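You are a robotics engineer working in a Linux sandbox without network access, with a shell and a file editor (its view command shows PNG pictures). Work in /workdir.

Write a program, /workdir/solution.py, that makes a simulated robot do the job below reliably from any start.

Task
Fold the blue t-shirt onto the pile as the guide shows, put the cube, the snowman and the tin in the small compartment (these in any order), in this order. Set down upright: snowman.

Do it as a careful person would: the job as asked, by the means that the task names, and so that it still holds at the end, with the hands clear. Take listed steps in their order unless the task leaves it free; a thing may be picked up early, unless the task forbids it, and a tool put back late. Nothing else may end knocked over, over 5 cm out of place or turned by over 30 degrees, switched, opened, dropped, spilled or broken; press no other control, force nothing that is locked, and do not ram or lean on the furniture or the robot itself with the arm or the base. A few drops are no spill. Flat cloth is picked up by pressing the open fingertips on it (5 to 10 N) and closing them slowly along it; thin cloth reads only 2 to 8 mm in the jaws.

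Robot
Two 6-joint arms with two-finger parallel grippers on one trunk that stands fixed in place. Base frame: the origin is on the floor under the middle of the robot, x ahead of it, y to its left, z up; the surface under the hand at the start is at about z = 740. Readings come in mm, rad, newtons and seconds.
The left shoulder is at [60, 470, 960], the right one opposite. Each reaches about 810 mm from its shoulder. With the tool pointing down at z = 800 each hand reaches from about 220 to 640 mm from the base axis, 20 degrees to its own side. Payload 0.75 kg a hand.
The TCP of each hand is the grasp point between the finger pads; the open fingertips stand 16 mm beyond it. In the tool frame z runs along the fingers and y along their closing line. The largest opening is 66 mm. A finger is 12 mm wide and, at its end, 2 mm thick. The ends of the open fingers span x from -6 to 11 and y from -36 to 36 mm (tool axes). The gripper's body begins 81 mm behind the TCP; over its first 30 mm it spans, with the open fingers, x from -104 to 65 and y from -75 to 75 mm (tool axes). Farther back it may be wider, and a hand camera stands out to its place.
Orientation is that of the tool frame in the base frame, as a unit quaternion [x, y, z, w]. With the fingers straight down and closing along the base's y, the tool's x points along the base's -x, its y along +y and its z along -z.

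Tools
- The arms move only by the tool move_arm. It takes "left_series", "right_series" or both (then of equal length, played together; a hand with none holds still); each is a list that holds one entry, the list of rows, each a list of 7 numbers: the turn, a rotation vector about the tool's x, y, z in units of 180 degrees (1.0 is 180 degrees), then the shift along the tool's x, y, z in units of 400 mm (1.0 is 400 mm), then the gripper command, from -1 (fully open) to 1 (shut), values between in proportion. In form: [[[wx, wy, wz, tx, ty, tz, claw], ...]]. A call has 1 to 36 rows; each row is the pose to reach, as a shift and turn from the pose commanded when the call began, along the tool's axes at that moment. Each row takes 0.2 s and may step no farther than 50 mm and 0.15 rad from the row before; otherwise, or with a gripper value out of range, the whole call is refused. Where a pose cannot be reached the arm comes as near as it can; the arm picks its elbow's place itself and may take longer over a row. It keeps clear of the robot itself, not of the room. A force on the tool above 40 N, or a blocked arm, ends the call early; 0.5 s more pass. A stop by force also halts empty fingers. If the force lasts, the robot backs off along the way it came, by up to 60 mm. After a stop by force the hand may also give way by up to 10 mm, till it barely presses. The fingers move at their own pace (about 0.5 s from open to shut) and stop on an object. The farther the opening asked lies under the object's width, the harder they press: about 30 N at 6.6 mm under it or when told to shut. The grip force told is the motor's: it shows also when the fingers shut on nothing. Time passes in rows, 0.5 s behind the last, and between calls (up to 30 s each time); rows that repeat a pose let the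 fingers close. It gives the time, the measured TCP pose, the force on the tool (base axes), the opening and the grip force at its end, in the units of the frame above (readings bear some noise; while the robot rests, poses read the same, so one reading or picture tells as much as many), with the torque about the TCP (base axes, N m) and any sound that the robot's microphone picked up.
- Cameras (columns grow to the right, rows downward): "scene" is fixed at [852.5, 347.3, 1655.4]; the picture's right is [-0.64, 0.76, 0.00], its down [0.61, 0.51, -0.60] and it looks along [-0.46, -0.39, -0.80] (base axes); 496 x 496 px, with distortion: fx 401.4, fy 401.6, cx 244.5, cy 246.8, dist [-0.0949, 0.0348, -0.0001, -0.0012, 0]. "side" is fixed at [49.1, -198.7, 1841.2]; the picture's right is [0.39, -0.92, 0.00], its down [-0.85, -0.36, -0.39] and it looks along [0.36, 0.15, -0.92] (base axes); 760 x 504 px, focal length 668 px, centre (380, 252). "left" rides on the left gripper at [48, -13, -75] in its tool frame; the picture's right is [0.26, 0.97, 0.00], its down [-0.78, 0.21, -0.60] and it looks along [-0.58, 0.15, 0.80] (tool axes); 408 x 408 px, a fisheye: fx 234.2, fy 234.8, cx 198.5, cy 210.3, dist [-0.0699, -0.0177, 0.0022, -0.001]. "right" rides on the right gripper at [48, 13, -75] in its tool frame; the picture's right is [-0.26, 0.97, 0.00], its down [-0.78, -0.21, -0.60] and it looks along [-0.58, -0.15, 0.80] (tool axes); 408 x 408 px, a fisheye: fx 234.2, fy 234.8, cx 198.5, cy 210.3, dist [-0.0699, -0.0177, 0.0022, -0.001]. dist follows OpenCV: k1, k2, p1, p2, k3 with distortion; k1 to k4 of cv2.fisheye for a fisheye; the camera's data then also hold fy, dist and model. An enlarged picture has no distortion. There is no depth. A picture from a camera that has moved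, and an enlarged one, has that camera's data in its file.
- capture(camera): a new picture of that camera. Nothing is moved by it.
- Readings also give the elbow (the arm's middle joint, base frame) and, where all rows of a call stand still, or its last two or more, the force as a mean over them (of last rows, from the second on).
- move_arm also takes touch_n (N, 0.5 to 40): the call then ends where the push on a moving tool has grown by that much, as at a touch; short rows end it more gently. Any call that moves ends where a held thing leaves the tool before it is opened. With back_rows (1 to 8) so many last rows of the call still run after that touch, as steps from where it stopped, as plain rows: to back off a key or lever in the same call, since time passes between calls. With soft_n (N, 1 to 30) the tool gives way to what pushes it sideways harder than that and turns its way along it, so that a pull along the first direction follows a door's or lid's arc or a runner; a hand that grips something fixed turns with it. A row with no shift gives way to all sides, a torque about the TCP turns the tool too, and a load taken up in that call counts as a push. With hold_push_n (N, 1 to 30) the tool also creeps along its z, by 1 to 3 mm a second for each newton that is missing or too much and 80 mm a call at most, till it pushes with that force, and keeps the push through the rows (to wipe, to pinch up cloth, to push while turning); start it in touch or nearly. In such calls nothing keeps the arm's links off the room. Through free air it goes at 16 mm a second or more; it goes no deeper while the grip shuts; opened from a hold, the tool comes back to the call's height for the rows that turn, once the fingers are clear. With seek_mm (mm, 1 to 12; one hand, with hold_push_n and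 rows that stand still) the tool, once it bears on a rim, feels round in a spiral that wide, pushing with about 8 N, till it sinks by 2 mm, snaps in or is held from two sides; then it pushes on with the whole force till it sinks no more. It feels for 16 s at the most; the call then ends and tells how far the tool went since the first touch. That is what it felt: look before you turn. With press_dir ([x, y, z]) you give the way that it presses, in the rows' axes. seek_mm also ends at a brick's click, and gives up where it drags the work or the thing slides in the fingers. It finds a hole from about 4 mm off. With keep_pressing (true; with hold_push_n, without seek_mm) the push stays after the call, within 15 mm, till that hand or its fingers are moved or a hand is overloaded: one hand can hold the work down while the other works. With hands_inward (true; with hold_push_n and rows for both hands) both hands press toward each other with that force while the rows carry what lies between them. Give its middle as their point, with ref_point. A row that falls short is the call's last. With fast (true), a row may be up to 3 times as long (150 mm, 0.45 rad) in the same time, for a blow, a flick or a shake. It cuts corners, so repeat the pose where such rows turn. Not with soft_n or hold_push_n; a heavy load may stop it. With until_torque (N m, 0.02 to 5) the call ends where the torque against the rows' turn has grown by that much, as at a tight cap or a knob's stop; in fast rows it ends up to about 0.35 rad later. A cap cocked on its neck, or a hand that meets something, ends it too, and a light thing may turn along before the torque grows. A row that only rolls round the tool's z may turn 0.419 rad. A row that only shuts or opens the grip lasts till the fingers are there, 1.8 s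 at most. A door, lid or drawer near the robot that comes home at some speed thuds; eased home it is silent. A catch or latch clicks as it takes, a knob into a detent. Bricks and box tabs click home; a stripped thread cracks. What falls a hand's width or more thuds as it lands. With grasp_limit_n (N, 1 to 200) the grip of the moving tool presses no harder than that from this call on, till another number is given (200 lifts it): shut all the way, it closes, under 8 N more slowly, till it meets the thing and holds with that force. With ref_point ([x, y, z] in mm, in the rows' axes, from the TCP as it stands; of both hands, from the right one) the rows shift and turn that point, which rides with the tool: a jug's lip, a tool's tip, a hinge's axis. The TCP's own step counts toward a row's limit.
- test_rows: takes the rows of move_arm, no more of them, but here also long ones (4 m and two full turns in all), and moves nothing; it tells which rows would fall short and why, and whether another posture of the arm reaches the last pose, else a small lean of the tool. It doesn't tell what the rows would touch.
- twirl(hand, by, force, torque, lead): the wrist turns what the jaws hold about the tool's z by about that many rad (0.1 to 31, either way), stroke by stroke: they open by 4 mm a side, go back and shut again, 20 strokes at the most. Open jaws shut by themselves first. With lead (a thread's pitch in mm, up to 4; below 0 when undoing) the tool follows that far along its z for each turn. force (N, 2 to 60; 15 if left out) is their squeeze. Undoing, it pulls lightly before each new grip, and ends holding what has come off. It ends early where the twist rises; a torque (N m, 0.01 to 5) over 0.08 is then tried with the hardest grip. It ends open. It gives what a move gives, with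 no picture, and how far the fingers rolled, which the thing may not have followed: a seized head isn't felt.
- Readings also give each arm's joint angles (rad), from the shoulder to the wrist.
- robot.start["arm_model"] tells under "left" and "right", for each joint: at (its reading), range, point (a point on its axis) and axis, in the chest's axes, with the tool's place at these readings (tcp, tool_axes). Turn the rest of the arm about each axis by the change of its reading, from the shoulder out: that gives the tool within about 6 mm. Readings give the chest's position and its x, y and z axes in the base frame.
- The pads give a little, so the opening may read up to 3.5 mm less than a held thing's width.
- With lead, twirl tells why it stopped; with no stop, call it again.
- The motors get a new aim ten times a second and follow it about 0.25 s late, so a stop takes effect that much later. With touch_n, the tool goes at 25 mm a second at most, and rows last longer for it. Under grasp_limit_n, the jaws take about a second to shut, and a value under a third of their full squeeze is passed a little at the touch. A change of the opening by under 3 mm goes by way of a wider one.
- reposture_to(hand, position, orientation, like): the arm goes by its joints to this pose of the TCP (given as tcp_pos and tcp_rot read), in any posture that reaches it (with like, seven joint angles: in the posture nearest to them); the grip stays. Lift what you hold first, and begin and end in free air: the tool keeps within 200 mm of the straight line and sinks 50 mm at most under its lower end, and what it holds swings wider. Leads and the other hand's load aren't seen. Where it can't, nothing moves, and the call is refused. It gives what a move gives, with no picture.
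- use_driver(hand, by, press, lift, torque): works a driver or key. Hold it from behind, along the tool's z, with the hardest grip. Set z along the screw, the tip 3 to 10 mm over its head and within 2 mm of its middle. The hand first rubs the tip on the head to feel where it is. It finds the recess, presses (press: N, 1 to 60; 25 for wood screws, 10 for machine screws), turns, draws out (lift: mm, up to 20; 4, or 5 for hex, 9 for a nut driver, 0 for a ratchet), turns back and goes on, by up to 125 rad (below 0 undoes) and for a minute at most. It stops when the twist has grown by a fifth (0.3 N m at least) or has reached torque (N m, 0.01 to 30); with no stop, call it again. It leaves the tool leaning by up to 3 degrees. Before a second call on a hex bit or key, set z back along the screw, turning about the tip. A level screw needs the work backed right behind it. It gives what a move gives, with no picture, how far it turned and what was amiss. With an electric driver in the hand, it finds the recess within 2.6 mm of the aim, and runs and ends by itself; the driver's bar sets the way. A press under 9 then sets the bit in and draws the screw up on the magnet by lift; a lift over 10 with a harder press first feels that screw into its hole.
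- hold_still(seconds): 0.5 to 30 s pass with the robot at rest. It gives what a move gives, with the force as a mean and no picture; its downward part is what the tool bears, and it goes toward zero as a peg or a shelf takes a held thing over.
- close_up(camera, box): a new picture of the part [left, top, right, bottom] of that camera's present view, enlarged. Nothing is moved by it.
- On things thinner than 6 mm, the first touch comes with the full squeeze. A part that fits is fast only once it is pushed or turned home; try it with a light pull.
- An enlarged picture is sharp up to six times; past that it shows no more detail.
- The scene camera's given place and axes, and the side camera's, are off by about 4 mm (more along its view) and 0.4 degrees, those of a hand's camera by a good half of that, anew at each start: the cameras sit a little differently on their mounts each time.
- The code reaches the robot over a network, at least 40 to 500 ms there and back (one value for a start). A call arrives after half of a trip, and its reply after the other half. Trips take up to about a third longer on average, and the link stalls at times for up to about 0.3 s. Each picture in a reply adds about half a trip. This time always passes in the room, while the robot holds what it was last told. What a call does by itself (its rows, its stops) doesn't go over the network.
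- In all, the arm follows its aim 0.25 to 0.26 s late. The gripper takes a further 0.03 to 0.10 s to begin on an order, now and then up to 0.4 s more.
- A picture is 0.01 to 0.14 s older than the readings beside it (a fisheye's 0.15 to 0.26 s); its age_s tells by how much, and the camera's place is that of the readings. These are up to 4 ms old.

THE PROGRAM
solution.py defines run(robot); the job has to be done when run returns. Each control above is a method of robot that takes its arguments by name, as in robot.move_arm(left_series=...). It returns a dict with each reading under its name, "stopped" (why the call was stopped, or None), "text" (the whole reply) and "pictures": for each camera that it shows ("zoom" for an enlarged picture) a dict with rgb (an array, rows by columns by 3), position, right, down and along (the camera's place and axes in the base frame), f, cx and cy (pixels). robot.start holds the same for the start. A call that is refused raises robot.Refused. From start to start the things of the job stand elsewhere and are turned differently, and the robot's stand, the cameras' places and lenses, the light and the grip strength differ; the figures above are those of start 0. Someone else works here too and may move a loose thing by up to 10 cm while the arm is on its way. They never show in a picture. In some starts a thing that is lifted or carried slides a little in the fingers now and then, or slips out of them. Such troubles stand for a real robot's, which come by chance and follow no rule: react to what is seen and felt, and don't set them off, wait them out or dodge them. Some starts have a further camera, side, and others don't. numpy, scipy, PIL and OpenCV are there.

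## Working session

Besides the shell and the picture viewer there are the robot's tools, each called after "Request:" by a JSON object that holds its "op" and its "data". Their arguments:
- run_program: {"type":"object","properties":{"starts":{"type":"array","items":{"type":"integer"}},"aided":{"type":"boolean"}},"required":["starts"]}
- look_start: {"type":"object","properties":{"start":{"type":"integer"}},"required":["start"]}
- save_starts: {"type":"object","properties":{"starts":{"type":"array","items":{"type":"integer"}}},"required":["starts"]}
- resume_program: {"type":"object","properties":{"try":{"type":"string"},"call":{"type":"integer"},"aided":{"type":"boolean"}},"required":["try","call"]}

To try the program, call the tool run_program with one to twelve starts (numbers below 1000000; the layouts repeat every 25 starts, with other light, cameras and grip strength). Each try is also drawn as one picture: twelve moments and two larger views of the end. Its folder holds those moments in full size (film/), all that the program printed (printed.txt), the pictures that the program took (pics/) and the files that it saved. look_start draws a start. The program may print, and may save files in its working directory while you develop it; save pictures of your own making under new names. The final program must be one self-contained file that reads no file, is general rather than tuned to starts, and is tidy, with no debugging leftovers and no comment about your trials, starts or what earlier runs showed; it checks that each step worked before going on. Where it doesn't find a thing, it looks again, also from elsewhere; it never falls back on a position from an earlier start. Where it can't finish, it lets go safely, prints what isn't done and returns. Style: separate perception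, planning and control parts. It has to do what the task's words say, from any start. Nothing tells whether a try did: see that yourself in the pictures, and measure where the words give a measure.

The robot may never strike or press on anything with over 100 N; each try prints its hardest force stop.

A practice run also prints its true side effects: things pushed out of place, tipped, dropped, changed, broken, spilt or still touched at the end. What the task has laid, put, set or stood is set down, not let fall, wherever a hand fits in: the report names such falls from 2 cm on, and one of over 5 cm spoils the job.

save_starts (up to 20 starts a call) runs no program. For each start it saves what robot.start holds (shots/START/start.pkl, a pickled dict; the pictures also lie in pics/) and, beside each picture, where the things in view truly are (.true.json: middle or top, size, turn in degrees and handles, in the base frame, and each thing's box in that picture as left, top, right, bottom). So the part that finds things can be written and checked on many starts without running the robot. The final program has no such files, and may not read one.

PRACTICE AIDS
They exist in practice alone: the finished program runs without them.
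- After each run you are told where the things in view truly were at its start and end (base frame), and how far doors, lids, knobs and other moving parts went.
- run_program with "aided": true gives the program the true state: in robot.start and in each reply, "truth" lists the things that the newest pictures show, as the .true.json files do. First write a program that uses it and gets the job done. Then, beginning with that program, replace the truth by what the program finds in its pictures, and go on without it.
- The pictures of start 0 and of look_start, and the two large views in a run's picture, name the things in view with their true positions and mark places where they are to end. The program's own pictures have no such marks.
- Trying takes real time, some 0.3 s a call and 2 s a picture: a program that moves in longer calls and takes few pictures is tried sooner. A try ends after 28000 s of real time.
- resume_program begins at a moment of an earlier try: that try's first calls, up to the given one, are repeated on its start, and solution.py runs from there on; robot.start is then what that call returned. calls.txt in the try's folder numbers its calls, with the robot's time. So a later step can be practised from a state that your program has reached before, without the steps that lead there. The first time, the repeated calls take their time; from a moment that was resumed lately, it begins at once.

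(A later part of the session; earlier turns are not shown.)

View /workdir/tmp/m.png

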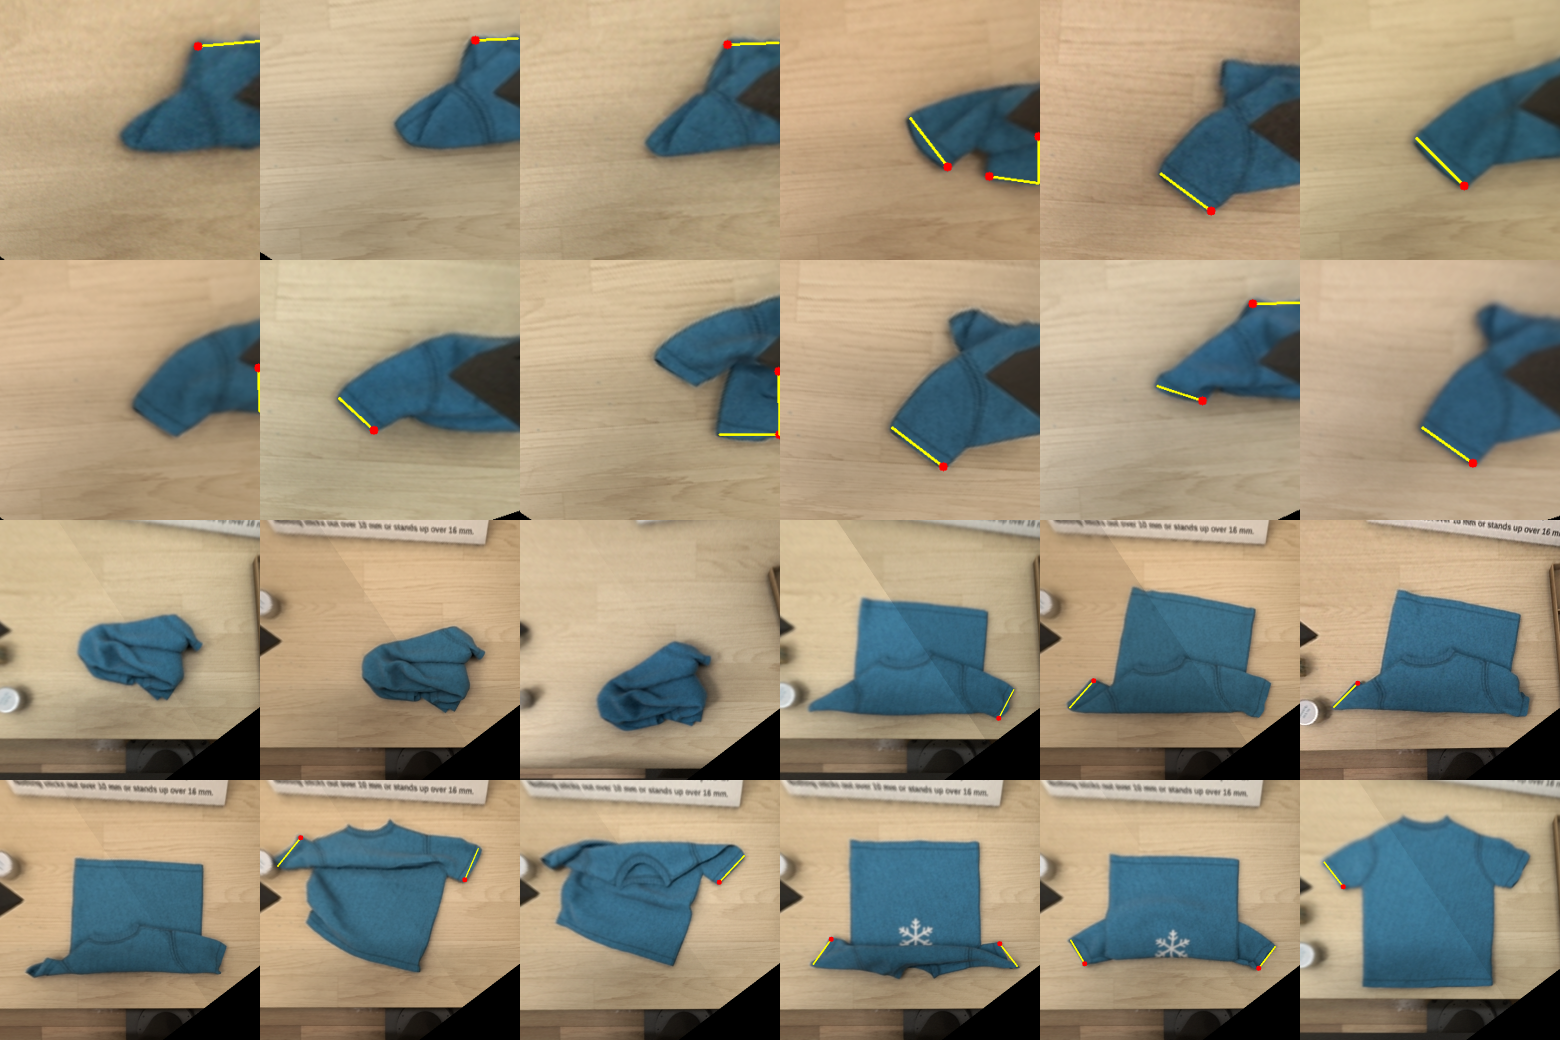

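```bash
cd /workdir; wc -l src/*.py dev/u15.py dev/e15.py; cat src/a_geometry.py src/b_calib.py
```

```text
  275 src/a_geometry.py
  156 src/b_calib.py
  151 src/c_cloth.py
  200 src/d_things.py
  217 src/e_plan0.py
  237 src/f_control.py
   64 src/f_hands.py
   63 src/g_setup.py
   69 dev/u15.py
  119 dev/e15.py
 1551 total
"""Folds the blue t-shirt onto the pile, then puts the cube, the snowman and the tin in the small compartment.

Lengths are in mm and positions in the base frame. A hand's pose is that of the point between its fingertips.
"""
import re

import cv2
import numpy as np
from scipy.optimize import least_squares
from scipy.spatial.transform import Rotation

HANDS = ("left", "right")
SIDE = {"left": 1.0, "right": -1.0}
TABLE = 740.0
TIP = 16.0
OPEN = 66.0
CLOTH_GAP = 0.25
UP = np.array([0.0, 0.0, 1.0])


class Trouble(Exception):
    """A step that could not be done."""


# ======================================================================================================================
# Geometry
# ======================================================================================================================

def unit(v):
    v = np.asarray(v, float)
    return v / (np.linalg.norm(v, axis=-1, keepdims=True) + 1e-12)


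def norm(v):
    return float(np.linalg.norm(v))


def at(xy, z):
    return np.array([xy[0], xy[1], z], float)


def heading(v):
    return float(np.degrees(np.arctan2(v[1], v[0])))


def direction(degrees):
    return np.array([np.cos(np.radians(degrees)), np.sin(np.radians(degrees))])


def left_of(v):
    return np.array([-v[1], v[0]])


def wrap(degrees, period=360.0):
    return (degrees + period / 2) % period - period / 2


def turn(vector):
    return cv2.Rodrigues(np.asarray(vector, float))[0]


def turn_vector(matrix):
    return cv2.Rodrigues(matrix)[0][:, 0]


def tool(yaw, pitch=0.0, roll=0.0):
    """Fingers down, closing across the heading `yaw`; `pitch` leans them toward that heading, `roll` to its left."""
    yaw, pitch, roll = np.radians([yaw, pitch, roll])
    return turn([0, 0, yaw]) @ turn([0, -pitch, 0]) @ turn([roll, 0, 0]) @ np.diag([-1.0, 1.0, -1.0])


class Frame:
    """Coordinates on the table: u along a heading from an origin, v to its left."""

    def __init__(self, origin, angle):
        self.origin, self.angle = np.array(origin[:2], float), float(angle)
        self.along, self.across = direction(angle), direction(angle + 90)

    def world(self, u, v):
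        return self.origin + np.multiply.outer(u, self.along) + np.multiply.outer(v, self.across)

    def local(self, xy):
        return (np.asarray(xy, float)[..., :2] - self.origin) @ np.array([self.along, self.across]).T


class Chain:
    """The kinematics of one arm."""

    JOINTS = [0, 1, 3, 4, 5, 6]
    MAX_STRETCH, MIN_ELBOW_RISE = 583.0, 86.0
    HAND = np.array([[0, 0, -22, 22], [0, 0, -65, 36], [0, -52, -110, 28], [0, 52, -110, 28], [0, 0, -120, 40],
                     [48, 0, -91, 28], [-86, 0, -125, 32], [-45, 0, -150, 26], [0, 0, -170, 40]], float)

    def __init__(self, model, chest):
        self.zero = np.array(model["at"])[self.JOINTS]
        self.limits = np.array(model["range"])[self.JOINTS]
        self.axes = unit(np.array(model["axis"])[self.JOINTS])
        self.points = np.array(model["point"])[self.JOINTS] + chest
        u, _, v = np.linalg.svd(np.array(model["tool_axes"]).T)
        self.rotation = u @ v
        self.tip = np.array(model["tcp"]) + chest + TIP * self.rotation[:, 2]
        self.shoulder, self.hand_length = self.points[1], norm(self.tip - self.points[4])
        self.upper_arm, self.forearm = norm(self.points[2] - self.shoulder), norm(self.points[4] - self.points[2])
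        self.cross = np.cross(np.eye(3), self.axes[:, None, :])
        self.cross2 = self.cross @ self.cross

    def forward(self, q):
        """Tip, tool axes, joint axes and joint points for joint angles of any leading shape."""
        angle = (np.asarray(q) - self.zero)[..., None, None]
        steps = np.eye(3) + np.sin(angle) * self.cross + (1 - np.cos(angle)) * self.cross2
        rot, point, axes, points = np.eye(3), self.points[0], [], []
        for j, following in enumerate([*self.points[1:], self.tip]):
            rot = rot @ steps[..., j, :, :]
            axes.append(rot @ self.axes[j])
            points.append(point + 0 * axes[-1])
            point = point + rot @ (following - self.points[j])
        return point, rot @ self.rotation, np.stack(axes, -2), np.stack(points, -2)

    def jacobian(self, q):
        tip, rot, axes, points = self.forward(q)
        return tip, rot, np.vstack([np.cross(axes, tip - points).T, axes.T])

    def inverse(self, position, rotation, q):
        """The joint angles near q that give this pose."""
        q = np.array(q, float)
        for _ in range(25):
            tip, rot, jacobian = self.jacobian(q)
            error = np.r_[position - tip, turn_vector(rotation @ rot.T)]
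            if np.abs(error[:3]).max() < 0.05 and np.abs(error[3:]).max() < 3e-4:
                break
            step = np.linalg.lstsq(jacobian, error, rcond=1e-6)[0]
            q += step * min(1.0, 0.3 / np.abs(step).max())
        return q

    def weight_torques(self, q):
        """Roughly what the arm's own weight puts on each joint, in N m."""
        _, rot, axes, points = self.forward(q)
        shoulder, elbow, wrist = points[..., 1, :], points[..., 2, :], points[..., 4, :]
        links = [(0.8, (shoulder + elbow) / 2, 1), (0.9, 0.45 * elbow + 0.55 * wrist, 2),
                 (0.9, wrist + 85 * rot[..., 2], 4)]
        torques = 0.0
        for mass, centre, last in links:
            lever = centre[..., None, :] - points
            moment = lever[..., 0] * axes[..., 1] - lever[..., 1] * axes[..., 0]
            torques = torques + mass * 9.81e-3 * moment * (np.arange(6) <= last)
        return torques

    def wrist_and_elbow(self, position, fingers):
        """Where these are, with the elbow up, for a tip's position and directions of the fingers of any shape."""
        wrist = position - self.hand_length * fingers
        span = np.linalg.norm(wrist - self.shoulder, axis=-1, keepdims=True)
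        along = (wrist - self.shoulder) / span
        run = np.minimum((self.upper_arm ** 2 - self.forearm ** 2 + span ** 2) / (2 * span), self.upper_arm)
        rise = np.sqrt(self.upper_arm ** 2 - run ** 2)
        return wrist, self.shoulder + run * along + rise * unit(UP - along[..., 2:] * along)

    def strain(self, position, fingers):
        """Above zero where the arm would be stretched out or stoop too low, or its wrist too straight or too bent."""
        wrist, elbow = self.wrist_and_elbow(position, fingers)
        forearm = unit(wrist - elbow)
        aside = unit(np.cross(UP, wrist - self.shoulder))
        down, sideways = (fingers * np.cross(aside, forearm)).sum(-1), np.abs((fingers * aside).sum(-1))
        stretch = np.linalg.norm(wrist - self.shoulder, axis=-1) - self.MAX_STRETCH
        stoop = (self.shoulder[2] + self.MIN_ELBOW_RISE - elbow[..., 2]) / 2
        straight, bent = 0.2 - down - 0.7 * np.maximum(sideways - 0.15, 0), -0.4 - (fingers * forearm).sum(-1)
        return np.max([stretch, stoop, 60 * straight, 60 * bent], 0)

    def balls(self, position, rotation):
        """Centres and radii of balls that fill the hand and the forearm."""
        wrist, elbow = self.wrist_and_elbow(position, rotation[:, 2])
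        centres = np.r_[position + self.HAND[:, :3] @ rotation.T, np.linspace(wrist, elbow, 6)]
        return centres, np.r_[self.HAND[:, 3], np.full(6, 42.0)]


class Picture:
    """A camera's picture with the means to go between pixels and space."""

    def __init__(self, data, wood=None):
        self.rgb, self.wood = np.ascontiguousarray(data["rgb"]), wood
        self.position = np.array(data["position"], float)
        u, _, v = np.linalg.svd(np.array([data["right"], data["down"], data["along"]], float).T)
        self.axes = u @ v
        self.focal = np.array([data["f"], data.get("fy", data["f"])])
        self.centre = np.array([data["cx"], data["cy"]])
        self.model = data.get("model")
        self.dist = data.get("dist")

    def project(self, points):
        local = (np.asarray(points, np.float32) - self.position.astype(np.float32)) @ self.axes.astype(np.float32)
        x, y, z = local[..., 0], local[..., 1], local[..., 2]
        if self.model == "fisheye":
            radius = np.hypot(x, y) + 1e-6
            angle = np.arctan2(radius, z)
            k, a2 = [float(v) for v in self.dist], np.minimum(angle, 1.3) ** 2
            scale = angle * (1 + a2 * (k[0] + a2 * (k[1] + a2 * (k[2] + a2 * k[3])))) / radius
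            x, y = x * scale, y * scale
        else:
            z = np.maximum(z, 1e-3)
            x, y = x / z, y / z
            if self.model == "radial":
                k1, k2, p1, p2, k3 = [float(v) for v in self.dist]
                r2 = np.minimum(x * x + y * y, 2.0)
                k = 1 + r2 * (k1 + r2 * (k2 + r2 * k3))
                x, y = x * k + 2 * p1 * x * y + p2 * (r2 + 2 * x * x), y * k + p1 * (r2 + 2 * y * y) + 2 * p2 * x * y
        return (np.stack([x, y], -1) * self.focal + self.centre).astype(np.float32)

    def rays(self, pixels):
        pixels = np.asarray(pixels, float).reshape(-1, 1, 2)
        matrix = np.array([[self.focal[0], 0, self.centre[0]], [0, self.focal[1], self.centre[1]], [0, 0, 1]])
        if self.model == "fisheye":
            flat = cv2.fisheye.undistortPoints(pixels, matrix, np.array(self.dist, float))
        else:
            flat = cv2.undistortPoints(pixels, matrix, np.array(self.dist, float) if self.model else None)
        return unit(np.c_[flat[:, 0], np.ones(len(flat))]) @ self.axes.T

    def on_level(self, pixels, z):
        rays = self.rays(pixels)
        return self.position + rays * ((z - self.position[2]) / np.minimum(rays[:, 2:], -1e-3))

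    def sample(self, points, image=None):
        """The picture's values at a grid of points in space, and where those are in view."""
        pixels = self.project(points)
        height, width = self.rgb.shape[:2]
        seen = (pixels > 1).all(-1) & (pixels < (width - 2, height - 2)).all(-1)
        if self.model == "fisheye":
            seen &= np.linalg.norm(pixels - self.centre, axis=-1) < 0.53 * width
        source = self.rgb if image is None else image
        return cv2.remap(source, np.clip(pixels, -9, 9999), None, cv2.INTER_LINEAR), seen


class Grid:
    """A top view's raster: rows run toward the robot, columns to its right."""

    def __init__(self, x_range, y_range, pitch=1.0):
        self.corner = np.array([round(x_range[1]), round(y_range[1])], float)
        self.pitch = pitch
        self.shape = (int((x_range[1] - x_range[0]) / pitch), int((y_range[1] - y_range[0]) / pitch))

    @classmethod
    def around(cls, centre, radius, pitch=1.0):
        return cls((centre[0] - radius, centre[0] + radius), (centre[1] - radius, centre[1] + radius), pitch)

    def points(self, z):
        rows, columns = np.indices(self.shape, np.float32) * self.pitch
        return np.stack([self.corner[0] - rows, self.corner[1] - columns, np.full(self.shape, z)], -1)

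    def xy(self, pixels):
        return self.corner - np.asarray(pixels, float)[..., ::-1] * self.pitch

    def pixels(self, xy):
        return ((self.corner - np.asarray(xy, float)[..., :2]) / self.pitch)[..., ::-1]

    def where(self, mask):
        return self.corner - np.argwhere(mask) * self.pitch

    def fill(self, polygon):
        mask = np.zeros(self.shape, np.uint8)
        cv2.fillPoly(mask, [np.round(self.pixels(polygon) * 8).astype(np.int32)], 1, shift=3)
        return mask > 0

    def value(self, image, xy):
        pixels = np.round(self.pixels(xy)).astype(int)
        return image[np.clip(pixels[..., 1], 0, self.shape[0] - 1), np.clip(pixels[..., 0], 0, self.shape[1] - 1)]

    def view(self, pictures, z):
        """The level z as these pictures show it, and where they do."""
        points = self.points(z)
        image, seen = np.zeros(self.shape + (3,), np.uint8), np.zeros(self.shape, bool)
        for picture in pictures:
            part, inside = picture.sample(points)
            image[inside] = part[inside]
            seen |= inside
        return image, seen


# ======================================================================================================================
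# Perception: the table's grain, and where the hands truly are
# ======================================================================================================================

def grow(mask, radius):
    """The mask grown by a radius in pixels, or shrunk by a negative one."""
    size = 2 * int(round(abs(radius))) + 1
    disc = cv2.getStructuringElement(cv2.MORPH_ELLIPSE, (size, size))
    return (cv2.dilate if radius > 0 else cv2.erode)(mask.astype(np.uint8), disc) > 0


def tints(image, blur=1.0):
    """Per pixel: the logarithms of red over green, of green over blue and of green."""
    logs = np.log(cv2.GaussianBlur(image.astype(np.float32), (0, 0), blur) + 3)
    return np.stack([logs[..., 0] - logs[..., 1], logs[..., 1] - logs[..., 2], logs[..., 1]], -1)


def wood_tint(tint, seen):
    warm = seen & (tint[..., 0] > 0.03) & (tint[..., 1] > 0.08) & (tint[..., 2] > 3.9) & (tint[..., 2] < 5.35)
    return np.median(tint[warm][::7], axis=0) if warm.sum() > 100 else np.array([0.15, 0.28, 5.0])


def wood_mask(image, seen):
    tint = tints(image, 1.5)
    off = tint - wood_tint(tint, seen)
    return seen & (np.abs(off[..., 0]) < 0.07) & (np.abs(off[..., 1]) < 0.11) & (off[..., 2] > -0.55)


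def grain(image, seen):
    """The fine pattern of the bare wood in a top view, and where the wood is bare."""
    bare = grow(wood_mask(image, seen), -3)
    weight = bare.astype(np.float32)
    grey = np.log(image.astype(np.float32).sum(-1) + 15) * weight
    fine, coarse = [cv2.GaussianBlur(grey, (0, 0), s) / (cv2.GaussianBlur(weight, (0, 0), s) + 1e-6) for s in (1, 4.5)]
    return np.clip(fine - coarse, -0.03, 0.03) * weight, bare


class TableMap:
    """The table's grain as the scene camera shows it. A hand's picture of it tells where that hand is."""

    def __init__(self):
        self.grid = Grid((150, 850), (-650, 750))
        self.pattern = np.zeros(self.grid.shape, np.float32)
        self.known = np.zeros(self.grid.shape, bool)

    def add(self, pictures):
        pattern, bare = grain(*self.grid.view(pictures, TABLE))
        fresh = bare & ~self.known
        self.pattern[fresh] = pattern[fresh]
        self.known |= bare

    def matches(self, picture, search, half):
        """Table points where the picture puts a patch of grain, and where the map has that patch."""
        low = np.maximum(picture.position[:2].round() - 260, self.grid.xy(self.grid.shape[::-1]))
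        high = np.minimum(picture.position[:2].round() + 260, self.grid.corner)
        grid = Grid((low[0], high[0]), (low[1], high[1]))
        left, top = self.grid.pixels(grid.corner).astype(int)
        window = np.s_[top:top + grid.shape[0], left:left + grid.shape[1]]
        reference, known = self.pattern[window], self.known[window]
        image, seen = grid.view([picture], TABLE)
        offset = grid.points(TABLE) - picture.position
        pattern, bare = grain(image, seen & (np.hypot(offset[..., 0], offset[..., 1]) < -1.25 * offset[..., 2]))
        pairs, reach = [], half + search
        for i in range(reach, grid.shape[0] - reach, 14):
            for j in range(reach, grid.shape[1] - reach, 14):
                patch = np.s_[i - half:i + half, j - half:j + half]
                if not bare[i, j] or bare[patch].mean() < 0.9 or known[patch].mean() < 0.8:
                    continue
                score = cv2.matchTemplate(reference[i - reach:i + reach, j - reach:j + reach], pattern[patch],
                                          cv2.TM_CCOEFF_NORMED)
                a, b = np.unravel_index(score.argmax(), score.shape)
                if score[a, b] > 0.35 and 0 < a < 2 * search and 0 < b < 2 * search:
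                    fine = [0.5 * (s[0] - s[2]) / (s[0] - 2 * s[1] + s[2] - 1e-9)
                            for s in (score[a, b - 1:b + 2], score[a - 1:a + 2, b])]
                    pairs.append([(j, i), (j + b - search + fine[0], i + a - search + fine[1])])
        pairs = grid.xy(np.array(pairs).reshape(-1, 2, 2))
        return pairs[:, 0], pairs[:, 1]

    def locate(self, picture, searches):
        """Corrects the picture's pose. Gives rays in the camera's axes with the table points they show, or None."""
        for search in searches:
            shown, true = self.matches(picture, search, 22 if search > 6 else 18)
            if len(shown) < 15:
                return None
            _, agree = cv2.findHomography(shown, true, cv2.RANSAC, 3.0 if search > 6 else 2.0)
            if agree is None or agree.sum() < 12:
                return None
            agree = agree[:, 0] > 0
            rays = unit(np.c_[shown[agree], np.full(agree.sum(), TABLE)] - picture.position) @ picture.axes
            true = true[agree]

            def misfit(x):
                miss = table_miss(picture.position + x[:3], turn(x[3:]) @ picture.axes, rays, true)
                return np.r_[miss.ravel(), x[:3] / 30, x[3:] / 0.15]

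            x = least_squares(misfit, np.zeros(6), loss="soft_l1", f_scale=0.5, x_scale=[1] * 3 + [0.005] * 3).x
            picture.position, picture.axes = picture.position + x[:3], turn(x[3:]) @ picture.axes
        return (rays, true) if agree.sum() >= 30 and agree.mean() > 0.75 else None


def table_miss(position, axes, rays, points):
    """By how much a camera's rays miss their table points."""
    rays = rays @ np.swapaxes(axes, -1, -2)
    position = position[..., None, :]
    return (position + rays * (TABLE - position[..., 2:]) / rays[..., 2:])[..., :2] - points


class Calibration:
    """From an arm's joint readings to its true pose: joint offsets, sag, and the mounts of the arm and its camera."""

    SPREAD = np.array([0.04, 0.015, 0.015, 0.08, 0.04, 0.06, 0.002, 0.004, 0.01,
                       8, 8, 5, 0.007, 0.007, 0.007, 2.5, 2.5, 2.5, 0.004, 0.004, 0.004])
    PIVOT = np.array([400.0, 0.0, TABLE])
    SAMPLES = 40

    def __init__(self, chain, q, picture):
        self.chain = chain
        tip, rot = chain.forward(q)[:2]
        self.camera_place, self.camera_axes = (picture.position - tip) @ rot, rot.T @ picture.axes
        self.x = np.zeros(len(self.SPREAD))
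        self.sightings = []

    def offsets(self, q, x):
        return x[:6] + self.chain.weight_torques(q) * np.array([0, x[6], x[7], 0, x[8], 0])

    def pose(self, q, x=None):
        x = self.x if x is None else x
        tip, rot = self.chain.forward(q + self.offsets(q, x))[:2]
        mount = turn(x[12:15])
        return self.PIVOT + x[9:12] + (tip - self.PIVOT) @ mount.T, mount @ rot

    def camera(self, q, x=None):
        x = self.x if x is None else x
        tip, rot = self.pose(q, x)
        return tip + rot @ (self.camera_place + x[15:18]), rot @ turn(x[18:21]) @ self.camera_axes

    def readings(self, position, rotation, near):
        """The joint readings, close to `near`, at which the hand truly has this pose."""
        mount = turn(self.x[12:15])
        position = self.PIVOT + (position - self.PIVOT - self.x[9:12]) @ mount
        true = self.chain.inverse(position, mount.T @ rotation, near + self.x[:6])
        return true - self.offsets(true - self.x[:6], self.x)

    def learn(self, q, rays, points):
        pick = np.linspace(0, len(rays) - 1, self.SAMPLES).astype(int)
        self.sightings.append((q, rays[pick], points[pick]))
        qs, rays, points = [np.array(column) for column in zip(*self.sightings)]

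        def misfit(y):
            miss = table_miss(*self.camera(qs, y * self.SPREAD), rays, points)
            return np.r_[0.4 * miss.ravel(), y]

        fit = least_squares(misfit, self.x / self.SPREAD, loss="soft_l1", max_nfev=12)
        self.x = fit.x * self.SPREAD
```

```bash
cd /workdir; cat src/c_cloth.py src/d_things.py
```

```text
# ======================================================================================================================
# Perception: cloth
# ======================================================================================================================

def colour_masks(picture):
    """Channels that tell how far each pixel is the blue shirt, the pile's top, and the robot."""
    tint = tints(picture.rgb, 0.8)
    red, yellow = np.moveaxis(tint[..., :2] - picture.wood, -1, 0)
    bare = (np.abs(red) < 0.08) & (np.abs(yellow) < 0.1)
    light = tint[..., 2] - np.percentile(tint[bare, 2] if bare.sum() > 500 else tint[..., 2], 75)
    cool = red < -0.3
    blue = cool & (yellow < 0.46 * red)
    dark = (light < -1.1) & ~cool & (red < 0.55)
    return np.dstack([blue, cool & ~blue, dark]).astype(np.uint8) * 255


def largest(mask):
    count, labels, stats, _ = cv2.connectedComponentsWithStats(mask.astype(np.uint8))
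    return labels == 1 + stats[1:, cv2.CC_STAT_AREA].argmax() if count > 1 else mask


def footprint(grid, views, z, channel=0):
    """Where every view that sees the level z shows this colour."""
    shown, denied = np.zeros(grid.shape, bool), np.zeros(grid.shape, bool)
    points = grid.points(z)
    for picture in [picture for view in views for picture in view]:
        masks, seen = picture.sample(points, colour_masks(picture))
        inside = masks[..., channel] > 127
        shown |= seen & inside
        denied |= seen & ~inside & ~grow(masks[..., 2] > 127, 2)
    return shown & ~denied


def filled(mask):
    contours, _ = cv2.findContours(mask.astype(np.uint8), cv2.RETR_EXTERNAL, cv2.CHAIN_APPROX_NONE)
    return cv2.drawContours(np.zeros(mask.shape, np.uint8), contours, -1, 1, -1) > 0


class Shape:
    """An outline on the table, as the points inside it, one to the square millimetre, in a frame of its own."""

    def __init__(self, points, frame):
        self.points = points
        self.set_frame(frame)

    def set_frame(self, frame):
        self.frame = frame
        self.u, self.v = frame.local(self.points).T

    def along(self, v):
        """The least and the greatest u on the line v; not numbers where it misses the shape."""
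        u = self.u[np.abs(self.v - v) < 1.5]
        return np.array([u.min(), u.max()] if len(u) > 8 else [np.nan, np.nan])

    def across(self, u):
        v = self.v[np.abs(self.u - u) < 1.5]
        return np.array([v.min(), v.max()] if len(v) > 8 else [np.nan, np.nan])

    def centre_on_sides(self, first, last):
        """Lays the u axis midway between the sides, as they run between two values of u. Gives their distance."""
        stations = np.linspace(first, last, 12)
        sides = np.array([self.across(u) for u in stations])
        known = ~np.isnan(sides[:, 0])
        if known.sum() < 4:
            return 0.0
        slope, offset = np.polyfit(stations[known], sides[known].mean(1), 1)
        self.set_frame(Frame(self.frame.world(0, offset), self.frame.angle + np.degrees(np.arctan(slope))))
        return float(np.median(np.diff(sides[known])))


class Shirt(Shape):
    """The blue shirt. Where its hem shows, `width` is the hem's and the frame runs from its middle into the body."""

    def __init__(self, grid, views, z=TABLE + 4):
        blue = largest(footprint(grid, views, z))
        whole = grow(grow(filled(blue), -2), 2)
        if whole.sum() < 4000:
            raise Trouble("the blue t-shirt is not in sight")
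        points = grid.where(whole)
        super().__init__(points, Frame(points.mean(0), 0))
        contours, _ = cv2.findContours(whole.astype(np.uint8), cv2.RETR_EXTERNAL, cv2.CHAIN_APPROX_NONE)
        self.outline = grid.xy(max(contours, key=len)[:, 0])
        self.print_shows = (whole & ~blue).sum() > 250
        self.width = self.length = None

    def square_end(self, widths, angles, depth=70.0):
        """Looks for an end of the outline that is square and of a width in this range, and sets the frame there."""
        sparse, best = self.points[::7], (0.965, None)
        for angle in angles:
            u, v = Frame((0, 0), angle).local(sparse).T
            end = np.partition(u, 40)[40]
            band = v[(u > end + 10) & (u < end + depth)]
            low, high = np.percentile(band, [2, 98]) @ np.array([[98, -2], [-2, 98]]) / 96
            fill = 7 * (u < end + depth).sum() / ((high - low) * depth)
            if widths[0] < high - low < widths[1] and fill > best[0]:
                best = fill, Frame(Frame((0, 0), angle).world(end, (low + high) / 2), angle)
        if best[1] is not None:
            self.set_frame(best[1])
            self.length = self.u[np.abs(self.v) < 60].max()
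            self.width = self.centre_on_sides(15, 170 if self.length > 290 else depth + 10)
            self.set_frame(Frame(self.frame.world(np.nanmedian([self.along(v)[0] for v in range(-60, 61, 20)]), 0),
                                 self.frame.angle))
            self.length = self.u[np.abs(self.v) < 60].max()
        return best[1] is not None

    def cuffs(self):
        """The sleeves' ends that lie flat in the outline, each as its corner at the underarm and its other corner."""
        line = sum(np.roll(self.outline, shift, 0) for shift in range(-2, 3)) / 5
        run = np.r_[0, np.cumsum(np.linalg.norm(np.diff(line, axis=0), axis=1))]
        line = np.array([np.interp(np.arange(0, run[-1]), run, column) for column in line.T]).T
        chords = np.roll(line, -13, 0) - line
        headings = np.degrees(np.arctan2(chords[:, 1], chords[:, 0]))
        bends = wrap(headings - np.roll(headings, 13))
        bends *= np.sign(bends.sum())
        peaks = np.max([np.roll(bends, shift) for shift in range(-14, 15)], 0)
        corners, cuffs = np.flatnonzero((bends > 44) & (bends >= peaks)), []
        for a, b in zip(corners, np.roll(corners, -1)):
            chord = line[b] - line[a]
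            if 46 < norm(chord) < 82 and (b - a) % len(line) < 1.1 * norm(chord):
                flares = np.array([line[a] - line[a - 60], line[(b + 60) % len(line)] - line[b]]) @ unit(chord)
                if flares.min() < 22 and np.ptp(flares) > 8:
                    cuffs.append((line[a], line[b]) if flares[0] > flares[1] else (line[b], line[a]))
        return cuffs

    def sleeve(self, side):
        """The points, as u and v, of what lies beyond the body on its left (1) or right (-1) side."""
        beyond = (side * self.v > self.width / 2 + 10) & (self.u > 60)
        return np.c_[self.u[beyond], self.v[beyond]]

    def sleeve_is_rolled(self, side):
        """With the shoulders folded down over the body: whether a sleeve's underside sticks out past its top edge."""
        edges = np.array([self.along(side * (self.width / 2 + out)) for out in np.arange(7, 62, 2.0)])
        tops = edges[~np.isnan(edges[:, 0]), 0]
        if len(tops) < 15 or np.ptp(edges[4]) < 42:
            return True
        rise = np.maximum.accumulate(tops) - tops
        return rise.max() > 2.5 and tops[:rise.argmax() + 1].argmax() < 7

    def tips(self):
        """The corners that stick out of the outline, the farthest first, each with the way into the cloth."""
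        sparse = self.points[::3]
        hull = cv2.convexHull(sparse.astype(np.float32))[:, 0]
        tips = []
        for point in hull[np.argsort(-np.linalg.norm(hull - sparse.mean(0), axis=1))]:
            if all(norm(point - other) > 55 for other, _ in tips):
                tips.append((point, self.inward(point)))
        return tips

    def inward(self, point):
        return unit(self.points[np.linalg.norm(self.points - point, axis=1) < 35].mean(0) - point)

# ======================================================================================================================
# Perception: the hamper and its pile
# ======================================================================================================================

def pile_place(pictures, grid, with_shirt):
    """Roughly where the pile's top is."""
    top = footprint(grid, [pictures], Hamper.PILE_TOP, 1)
    if with_shirt:
        top |= footprint(grid, [pictures], Hamper.PILE_TOP, 0)
    top = filled(largest(grow(top, -4 / grid.pitch)))
    if top.sum() * grid.pitch ** 2 < 6000:
        raise Trouble("the pile is not in sight")
    return grid.where(top).mean(0)


class Hamper(Frame):
    """The hamper as seen from above. Its frame runs from its middle toward the small compartment."""

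    LENGTH, WIDTH, FLOOR, RIM, PILE_TOP = 320.0, 220.0, TABLE + 4, TABLE + 24, TABLE + 44
    DIVIDER, COMPARTMENT, PILE = 70.0, 114.0, -48.0

    def __init__(self, pictures, pile):
        grid, levels = Grid.around(pile, 260), []
        for z in (self.RIM, TABLE):
            image, seen = grid.view(pictures, z)
            red, _, light = np.moveaxis(tints(image), -1, 0)
            hidden = ~seen | grow(grow(light < np.median(light[seen]) - 1.2, -3), 6)
            levels.append(np.where(hidden, np.nan, light - 2 * np.abs(red - pictures[0].wood[0])))
        rim, normals = self.rim(8.0)

        def contrast(pose, depth):
            """How much more the outside is like the table than the inside. A wall that shows ends on the table."""
            frame = Frame(pose[:2], pose[2])
            shows = ((frame.local(pictures[0].position) - rim) * normals).sum(1) > 0
            points = frame.world(*(rim + np.multiply.outer([depth, -depth, -depth - 4], normals)).transpose(2, 0, 1))
            outside, *inside = np.where(shows, *[grid.value(level, points) for level in levels[::-1]])
            return np.nan_to_num(np.clip(outside - np.mean(inside, 0), -0.15, 0.35)).mean()

        poses = [(*Frame(pile, angle).world(u - self.PILE, v), angle)
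                 for angle in range(0, 360, 3) for u in (-16, -8, 0, 8, 16) for v in (-16, -8, 0, 8, 16)]
        best = np.array(max(poses, key=lambda pose: contrast(pose, 7.0)))
        for step, depth in ((2.0, 4.0), (1.0, 2.0), (0.4, 1.5)):
            poses = best + (np.array(list(np.ndindex(7, 7, 7))) - 3) * (step, step, step / 3)
            best = max(poses, key=lambda pose: contrast(pose, depth))
        self.contrast = contrast(best, 2.0)
        if self.contrast < 0.1:
            raise Trouble("the hamper's rim is not in sight")
        super().__init__(best[:2], best[2])

    @classmethod
    def rim(cls, pitch):
        """Points along the rim, as u and v, and the way out at each."""
        half, points, normals = np.array([cls.LENGTH, cls.WIDTH]) / 2, [], []
        for normal in np.array([(1, 0), (0, 1), (-1, 0), (0, -1)]):
            reach = np.abs(left_of(normal)) @ half
            for along in np.arange(-reach, reach, pitch):
                points.append(normal * half + along * left_of(normal))
                normals.append(normal)
        return np.array(points), np.array(normals)


class Folded(Shape):
    """A folded garment's outline. Its frame runs from the middle of its bounds toward the collar."""

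    def __init__(self, points, angle):
        super().__init__(points, Frame(points.mean(0), angle))
        self.centre_on_sides(self.u.min() + 25, self.u.max() - 45)
        low, high = np.percentile(self.u, [0.3, 99.9])
        self.set_frame(Frame(self.frame.world((low + high) / 2, 0), self.frame.angle))
        self.length, self.width = high - low, float(np.ptp(np.percentile(self.v, [0.5, 99.5])))


def pile_on(hamper, pictures):
    grid = Grid.around(hamper.world(Hamper.PILE, 0), 140)
    return Folded(grid.where(filled(largest(footprint(grid, [pictures], Hamper.PILE_TOP - 8, 1)))), hamper.angle)


# ======================================================================================================================
# Perception: the table's edge, the guide and the small things
# ======================================================================================================================

def table_edge(pictures):
    """The x of the table's near edge."""
    grid = Grid((165, 380), (-200, 200))
    image, seen = grid.view(pictures, TABLE)
    shares = cv2.blur(wood_mask(image, seen).astype(np.float32), (1, 3)).sum(1) / np.maximum(seen.sum(1), 1)
    light = np.percentile(np.log(image[..., 0] + 5.0), 80, axis=1)
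    drops = np.where((light[4:] > 2) & (shares[:-4] > 0.15), light[:-4] - light[4:], 0)
    return grid.corner[0] - drops.argmax() - 2


def paint_marks(picture):
    """Channels that tell how blue each pixel is, and how much paler than wood."""
    tint = tints(picture.rgb, 0.7)
    red, yellow = np.moveaxis(tint[..., :2] - picture.wood, -1, 0)
    light = tint[..., 2] - np.percentile(tint[..., 2], 70)
    blue = np.clip((0.55 * yellow - red - 0.04) / 0.4, 0, 1) * (light > -2.2)
    pale = np.clip((-yellow - 0.04) / 0.14, 0, 1) * np.clip(3 * (light + 1.0), 0, 1) * (1 - blue)
    return np.dstack([blue, pale]).astype(np.float32)


class Guide(Frame):
    """The folding guide, a board that leans back. Its frame runs from the middle of its foot to the back."""

    WIDTH, HEIGHT, SLOPE = 420.0, 265.0, 0.5

    def __init__(self, pictures):
        grid = Grid((480, 900), (-450, 420), 2.0)
        white = np.zeros(grid.shape, bool)
        for picture in pictures:
            marks, seen = picture.sample(grid.points(TABLE + 2), paint_marks(picture))
            white |= seen & (marks[..., 1] > 0.6)
        white = largest(grow(white, -2))
        if white.sum() < 1500:
            raise Trouble("the folding guide is not in sight")
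        hull = cv2.convexHull(grid.where(grow(white, 2)).astype(np.float32))[:, 0]
        sides = [(a, b) for a, b in zip(hull, np.roll(hull, -1, 0)) if abs(wrap(heading(b - a) + 90)) < 35]
        a, b = max(sides, key=lambda side: norm(side[1] - side[0]))
        super().__init__(a, heading(b - a) + 90)
        u, v = self.local(hull).T
        self.origin = self.world(0, v[u < 10].max() - self.WIDTH / 2)

    def room(self, centres, radii):
        """How far these balls stay off the board."""
        u, v = np.moveaxis(self.local(centres), -1, 0)
        height = centres[..., 2] - TABLE
        before = (self.SLOPE * height - u) / np.hypot(1, self.SLOPE)
        return (np.max([before, np.abs(v) - self.WIDTH / 2, height - self.HEIGHT], 0) - radii).min(-1)


def rings(centre, radii, weights, axes=np.eye(3)[:2], count=12):
    """Sample points on circles, as rows of: the point, the way its face looks, and weights for blue and for pale."""
    angles = np.radians(np.arange(count * len(radii)) * 360 * (1 + 0.382 / count) / count)
    points = np.repeat(radii, count)[:, None] * np.c_[np.cos(angles), np.sin(angles)] @ axes + centre
    return np.c_[points, np.tile([*np.cross(*axes), *np.divide(weights, len(points))], (len(points), 1))]


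def cube_face(normal, along):
    axes = np.array([along, np.cross(normal, along)], float)
    centre = 18 * (UP + normal)
    margin = rings(centre, [17.0], (-2.5, 0), axes, 24)
    offsets = (margin[:, :3] - centre) @ axes.T
    margin[:, :3] = centre + 17 * offsets / np.abs(offsets).max(1, keepdims=True) @ axes
    return np.r_[rings(centre, [2.0, 6.0, 9.5, 12.0], (2.5, 0), axes), margin]


def snowman_pattern(hat):
    return np.r_[rings(hat, [3.0, 7.0, 10.5], (0.8, 0)), rings(hat, [16.0, 21.0], (-1.2, 0)),
                 rings(19 * UP, [12.0, 17.0], (0.4, 0.4)), rings(19 * UP, [25.0], (0, -0.3))]


class Kind:
    """A small thing: its width, its height, the height to hold it at, and the pattern that it shows from above."""

    def __init__(self, name, width, height, waist, least, pattern, square=False):
        self.name, self.width, self.height, self.waist = name, width, height, waist
        self.least, self.pattern, self.square = least, pattern, square


SNOWMAN = Kind("snowman", 40.0, 62.0, 19.0, 0.6, snowman_pattern(54 * UP))
TIN = Kind("tin", 50.0, 24.0, 20.0, 0.5, np.r_[rings(24 * UP, [6.0, 13.0, 17.0, 20.0], (-1.0, 1.0)),
                                               rings(24 * UP, [26.0, 31.0], (-1.5, -1.0), count=16)])
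CUBE = Kind("cube", 36.0, 36.0, 22.0, 0.3, np.vstack(
    [cube_face(UP, (1, 0, 0)), rings(36 * UP, [8.0, 20.0], (0, -0.8)), rings(10 * UP, [42.0], (-2.0, 0))]
    + [cube_face(at(direction(angle), 0), UP) for angle in range(0, 360, 90)]), square=True)
KINDS = (SNOWMAN, TIN, CUBE)


class Thing:
    """A small thing where a picture shows it best within `radius` of `centre`, standing on the level `floor`."""

    def __init__(self, kind, picture, centre, radius, floor=TABLE, taken=()):
        self.kind, self.floor, self.picture, self.marks = kind, floor, picture, paint_marks(picture)
        places = Grid.around(centre, radius, 4.0).points(0)[..., :2].reshape(-1, 2)
        for other in taken:
            places = places[np.linalg.norm(places - other.xy, axis=1) > 34]
        upper = kind.pattern[kind.pattern[:, 5] > 0.5]
        self.xy, self.angle, self.score = self.best_fit(upper, places, [0.0])
        for pitch, turns in ((1.5, np.arange(0, 90, 7.5)), (0.5, np.arange(-6, 7, 2.0))):
            places = self.xy + pitch * (np.array(list(np.ndindex(9, 9))) - 4)
            self.xy, self.angle, self.score = self.best_fit(kind.pattern, places,
                                                            self.angle + turns if kind.square else [0.0])
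        self.found = self.score > kind.least

    def best_fit(self, pattern, places, angles):
        fits = []
        for angle in angles:
            spin = turn(np.radians(angle) * UP).T
            bases = np.c_[places, np.full(len(places), self.floor)]
            marks, seen = self.picture.sample(bases[:, None] + pattern[:, :3] @ spin, self.marks)
            facing = np.clip(unit(self.picture.position - bases) @ (pattern[:, 3:6] @ spin).T, 0, 1)
            facing[:, pattern[:, 5] > 0.5] = 1
            scores = ((marks * pattern[:, 6:]).sum(-1) * facing).sum(1) - 2 * (~seen).mean(1)
            fits.append((places[scores.argmax()], angle, scores.max()))
        return max(fits, key=lambda fit: fit[2])

    @property
    def waist(self):
        return at(self.xy, self.floor + self.kind.waist)
```

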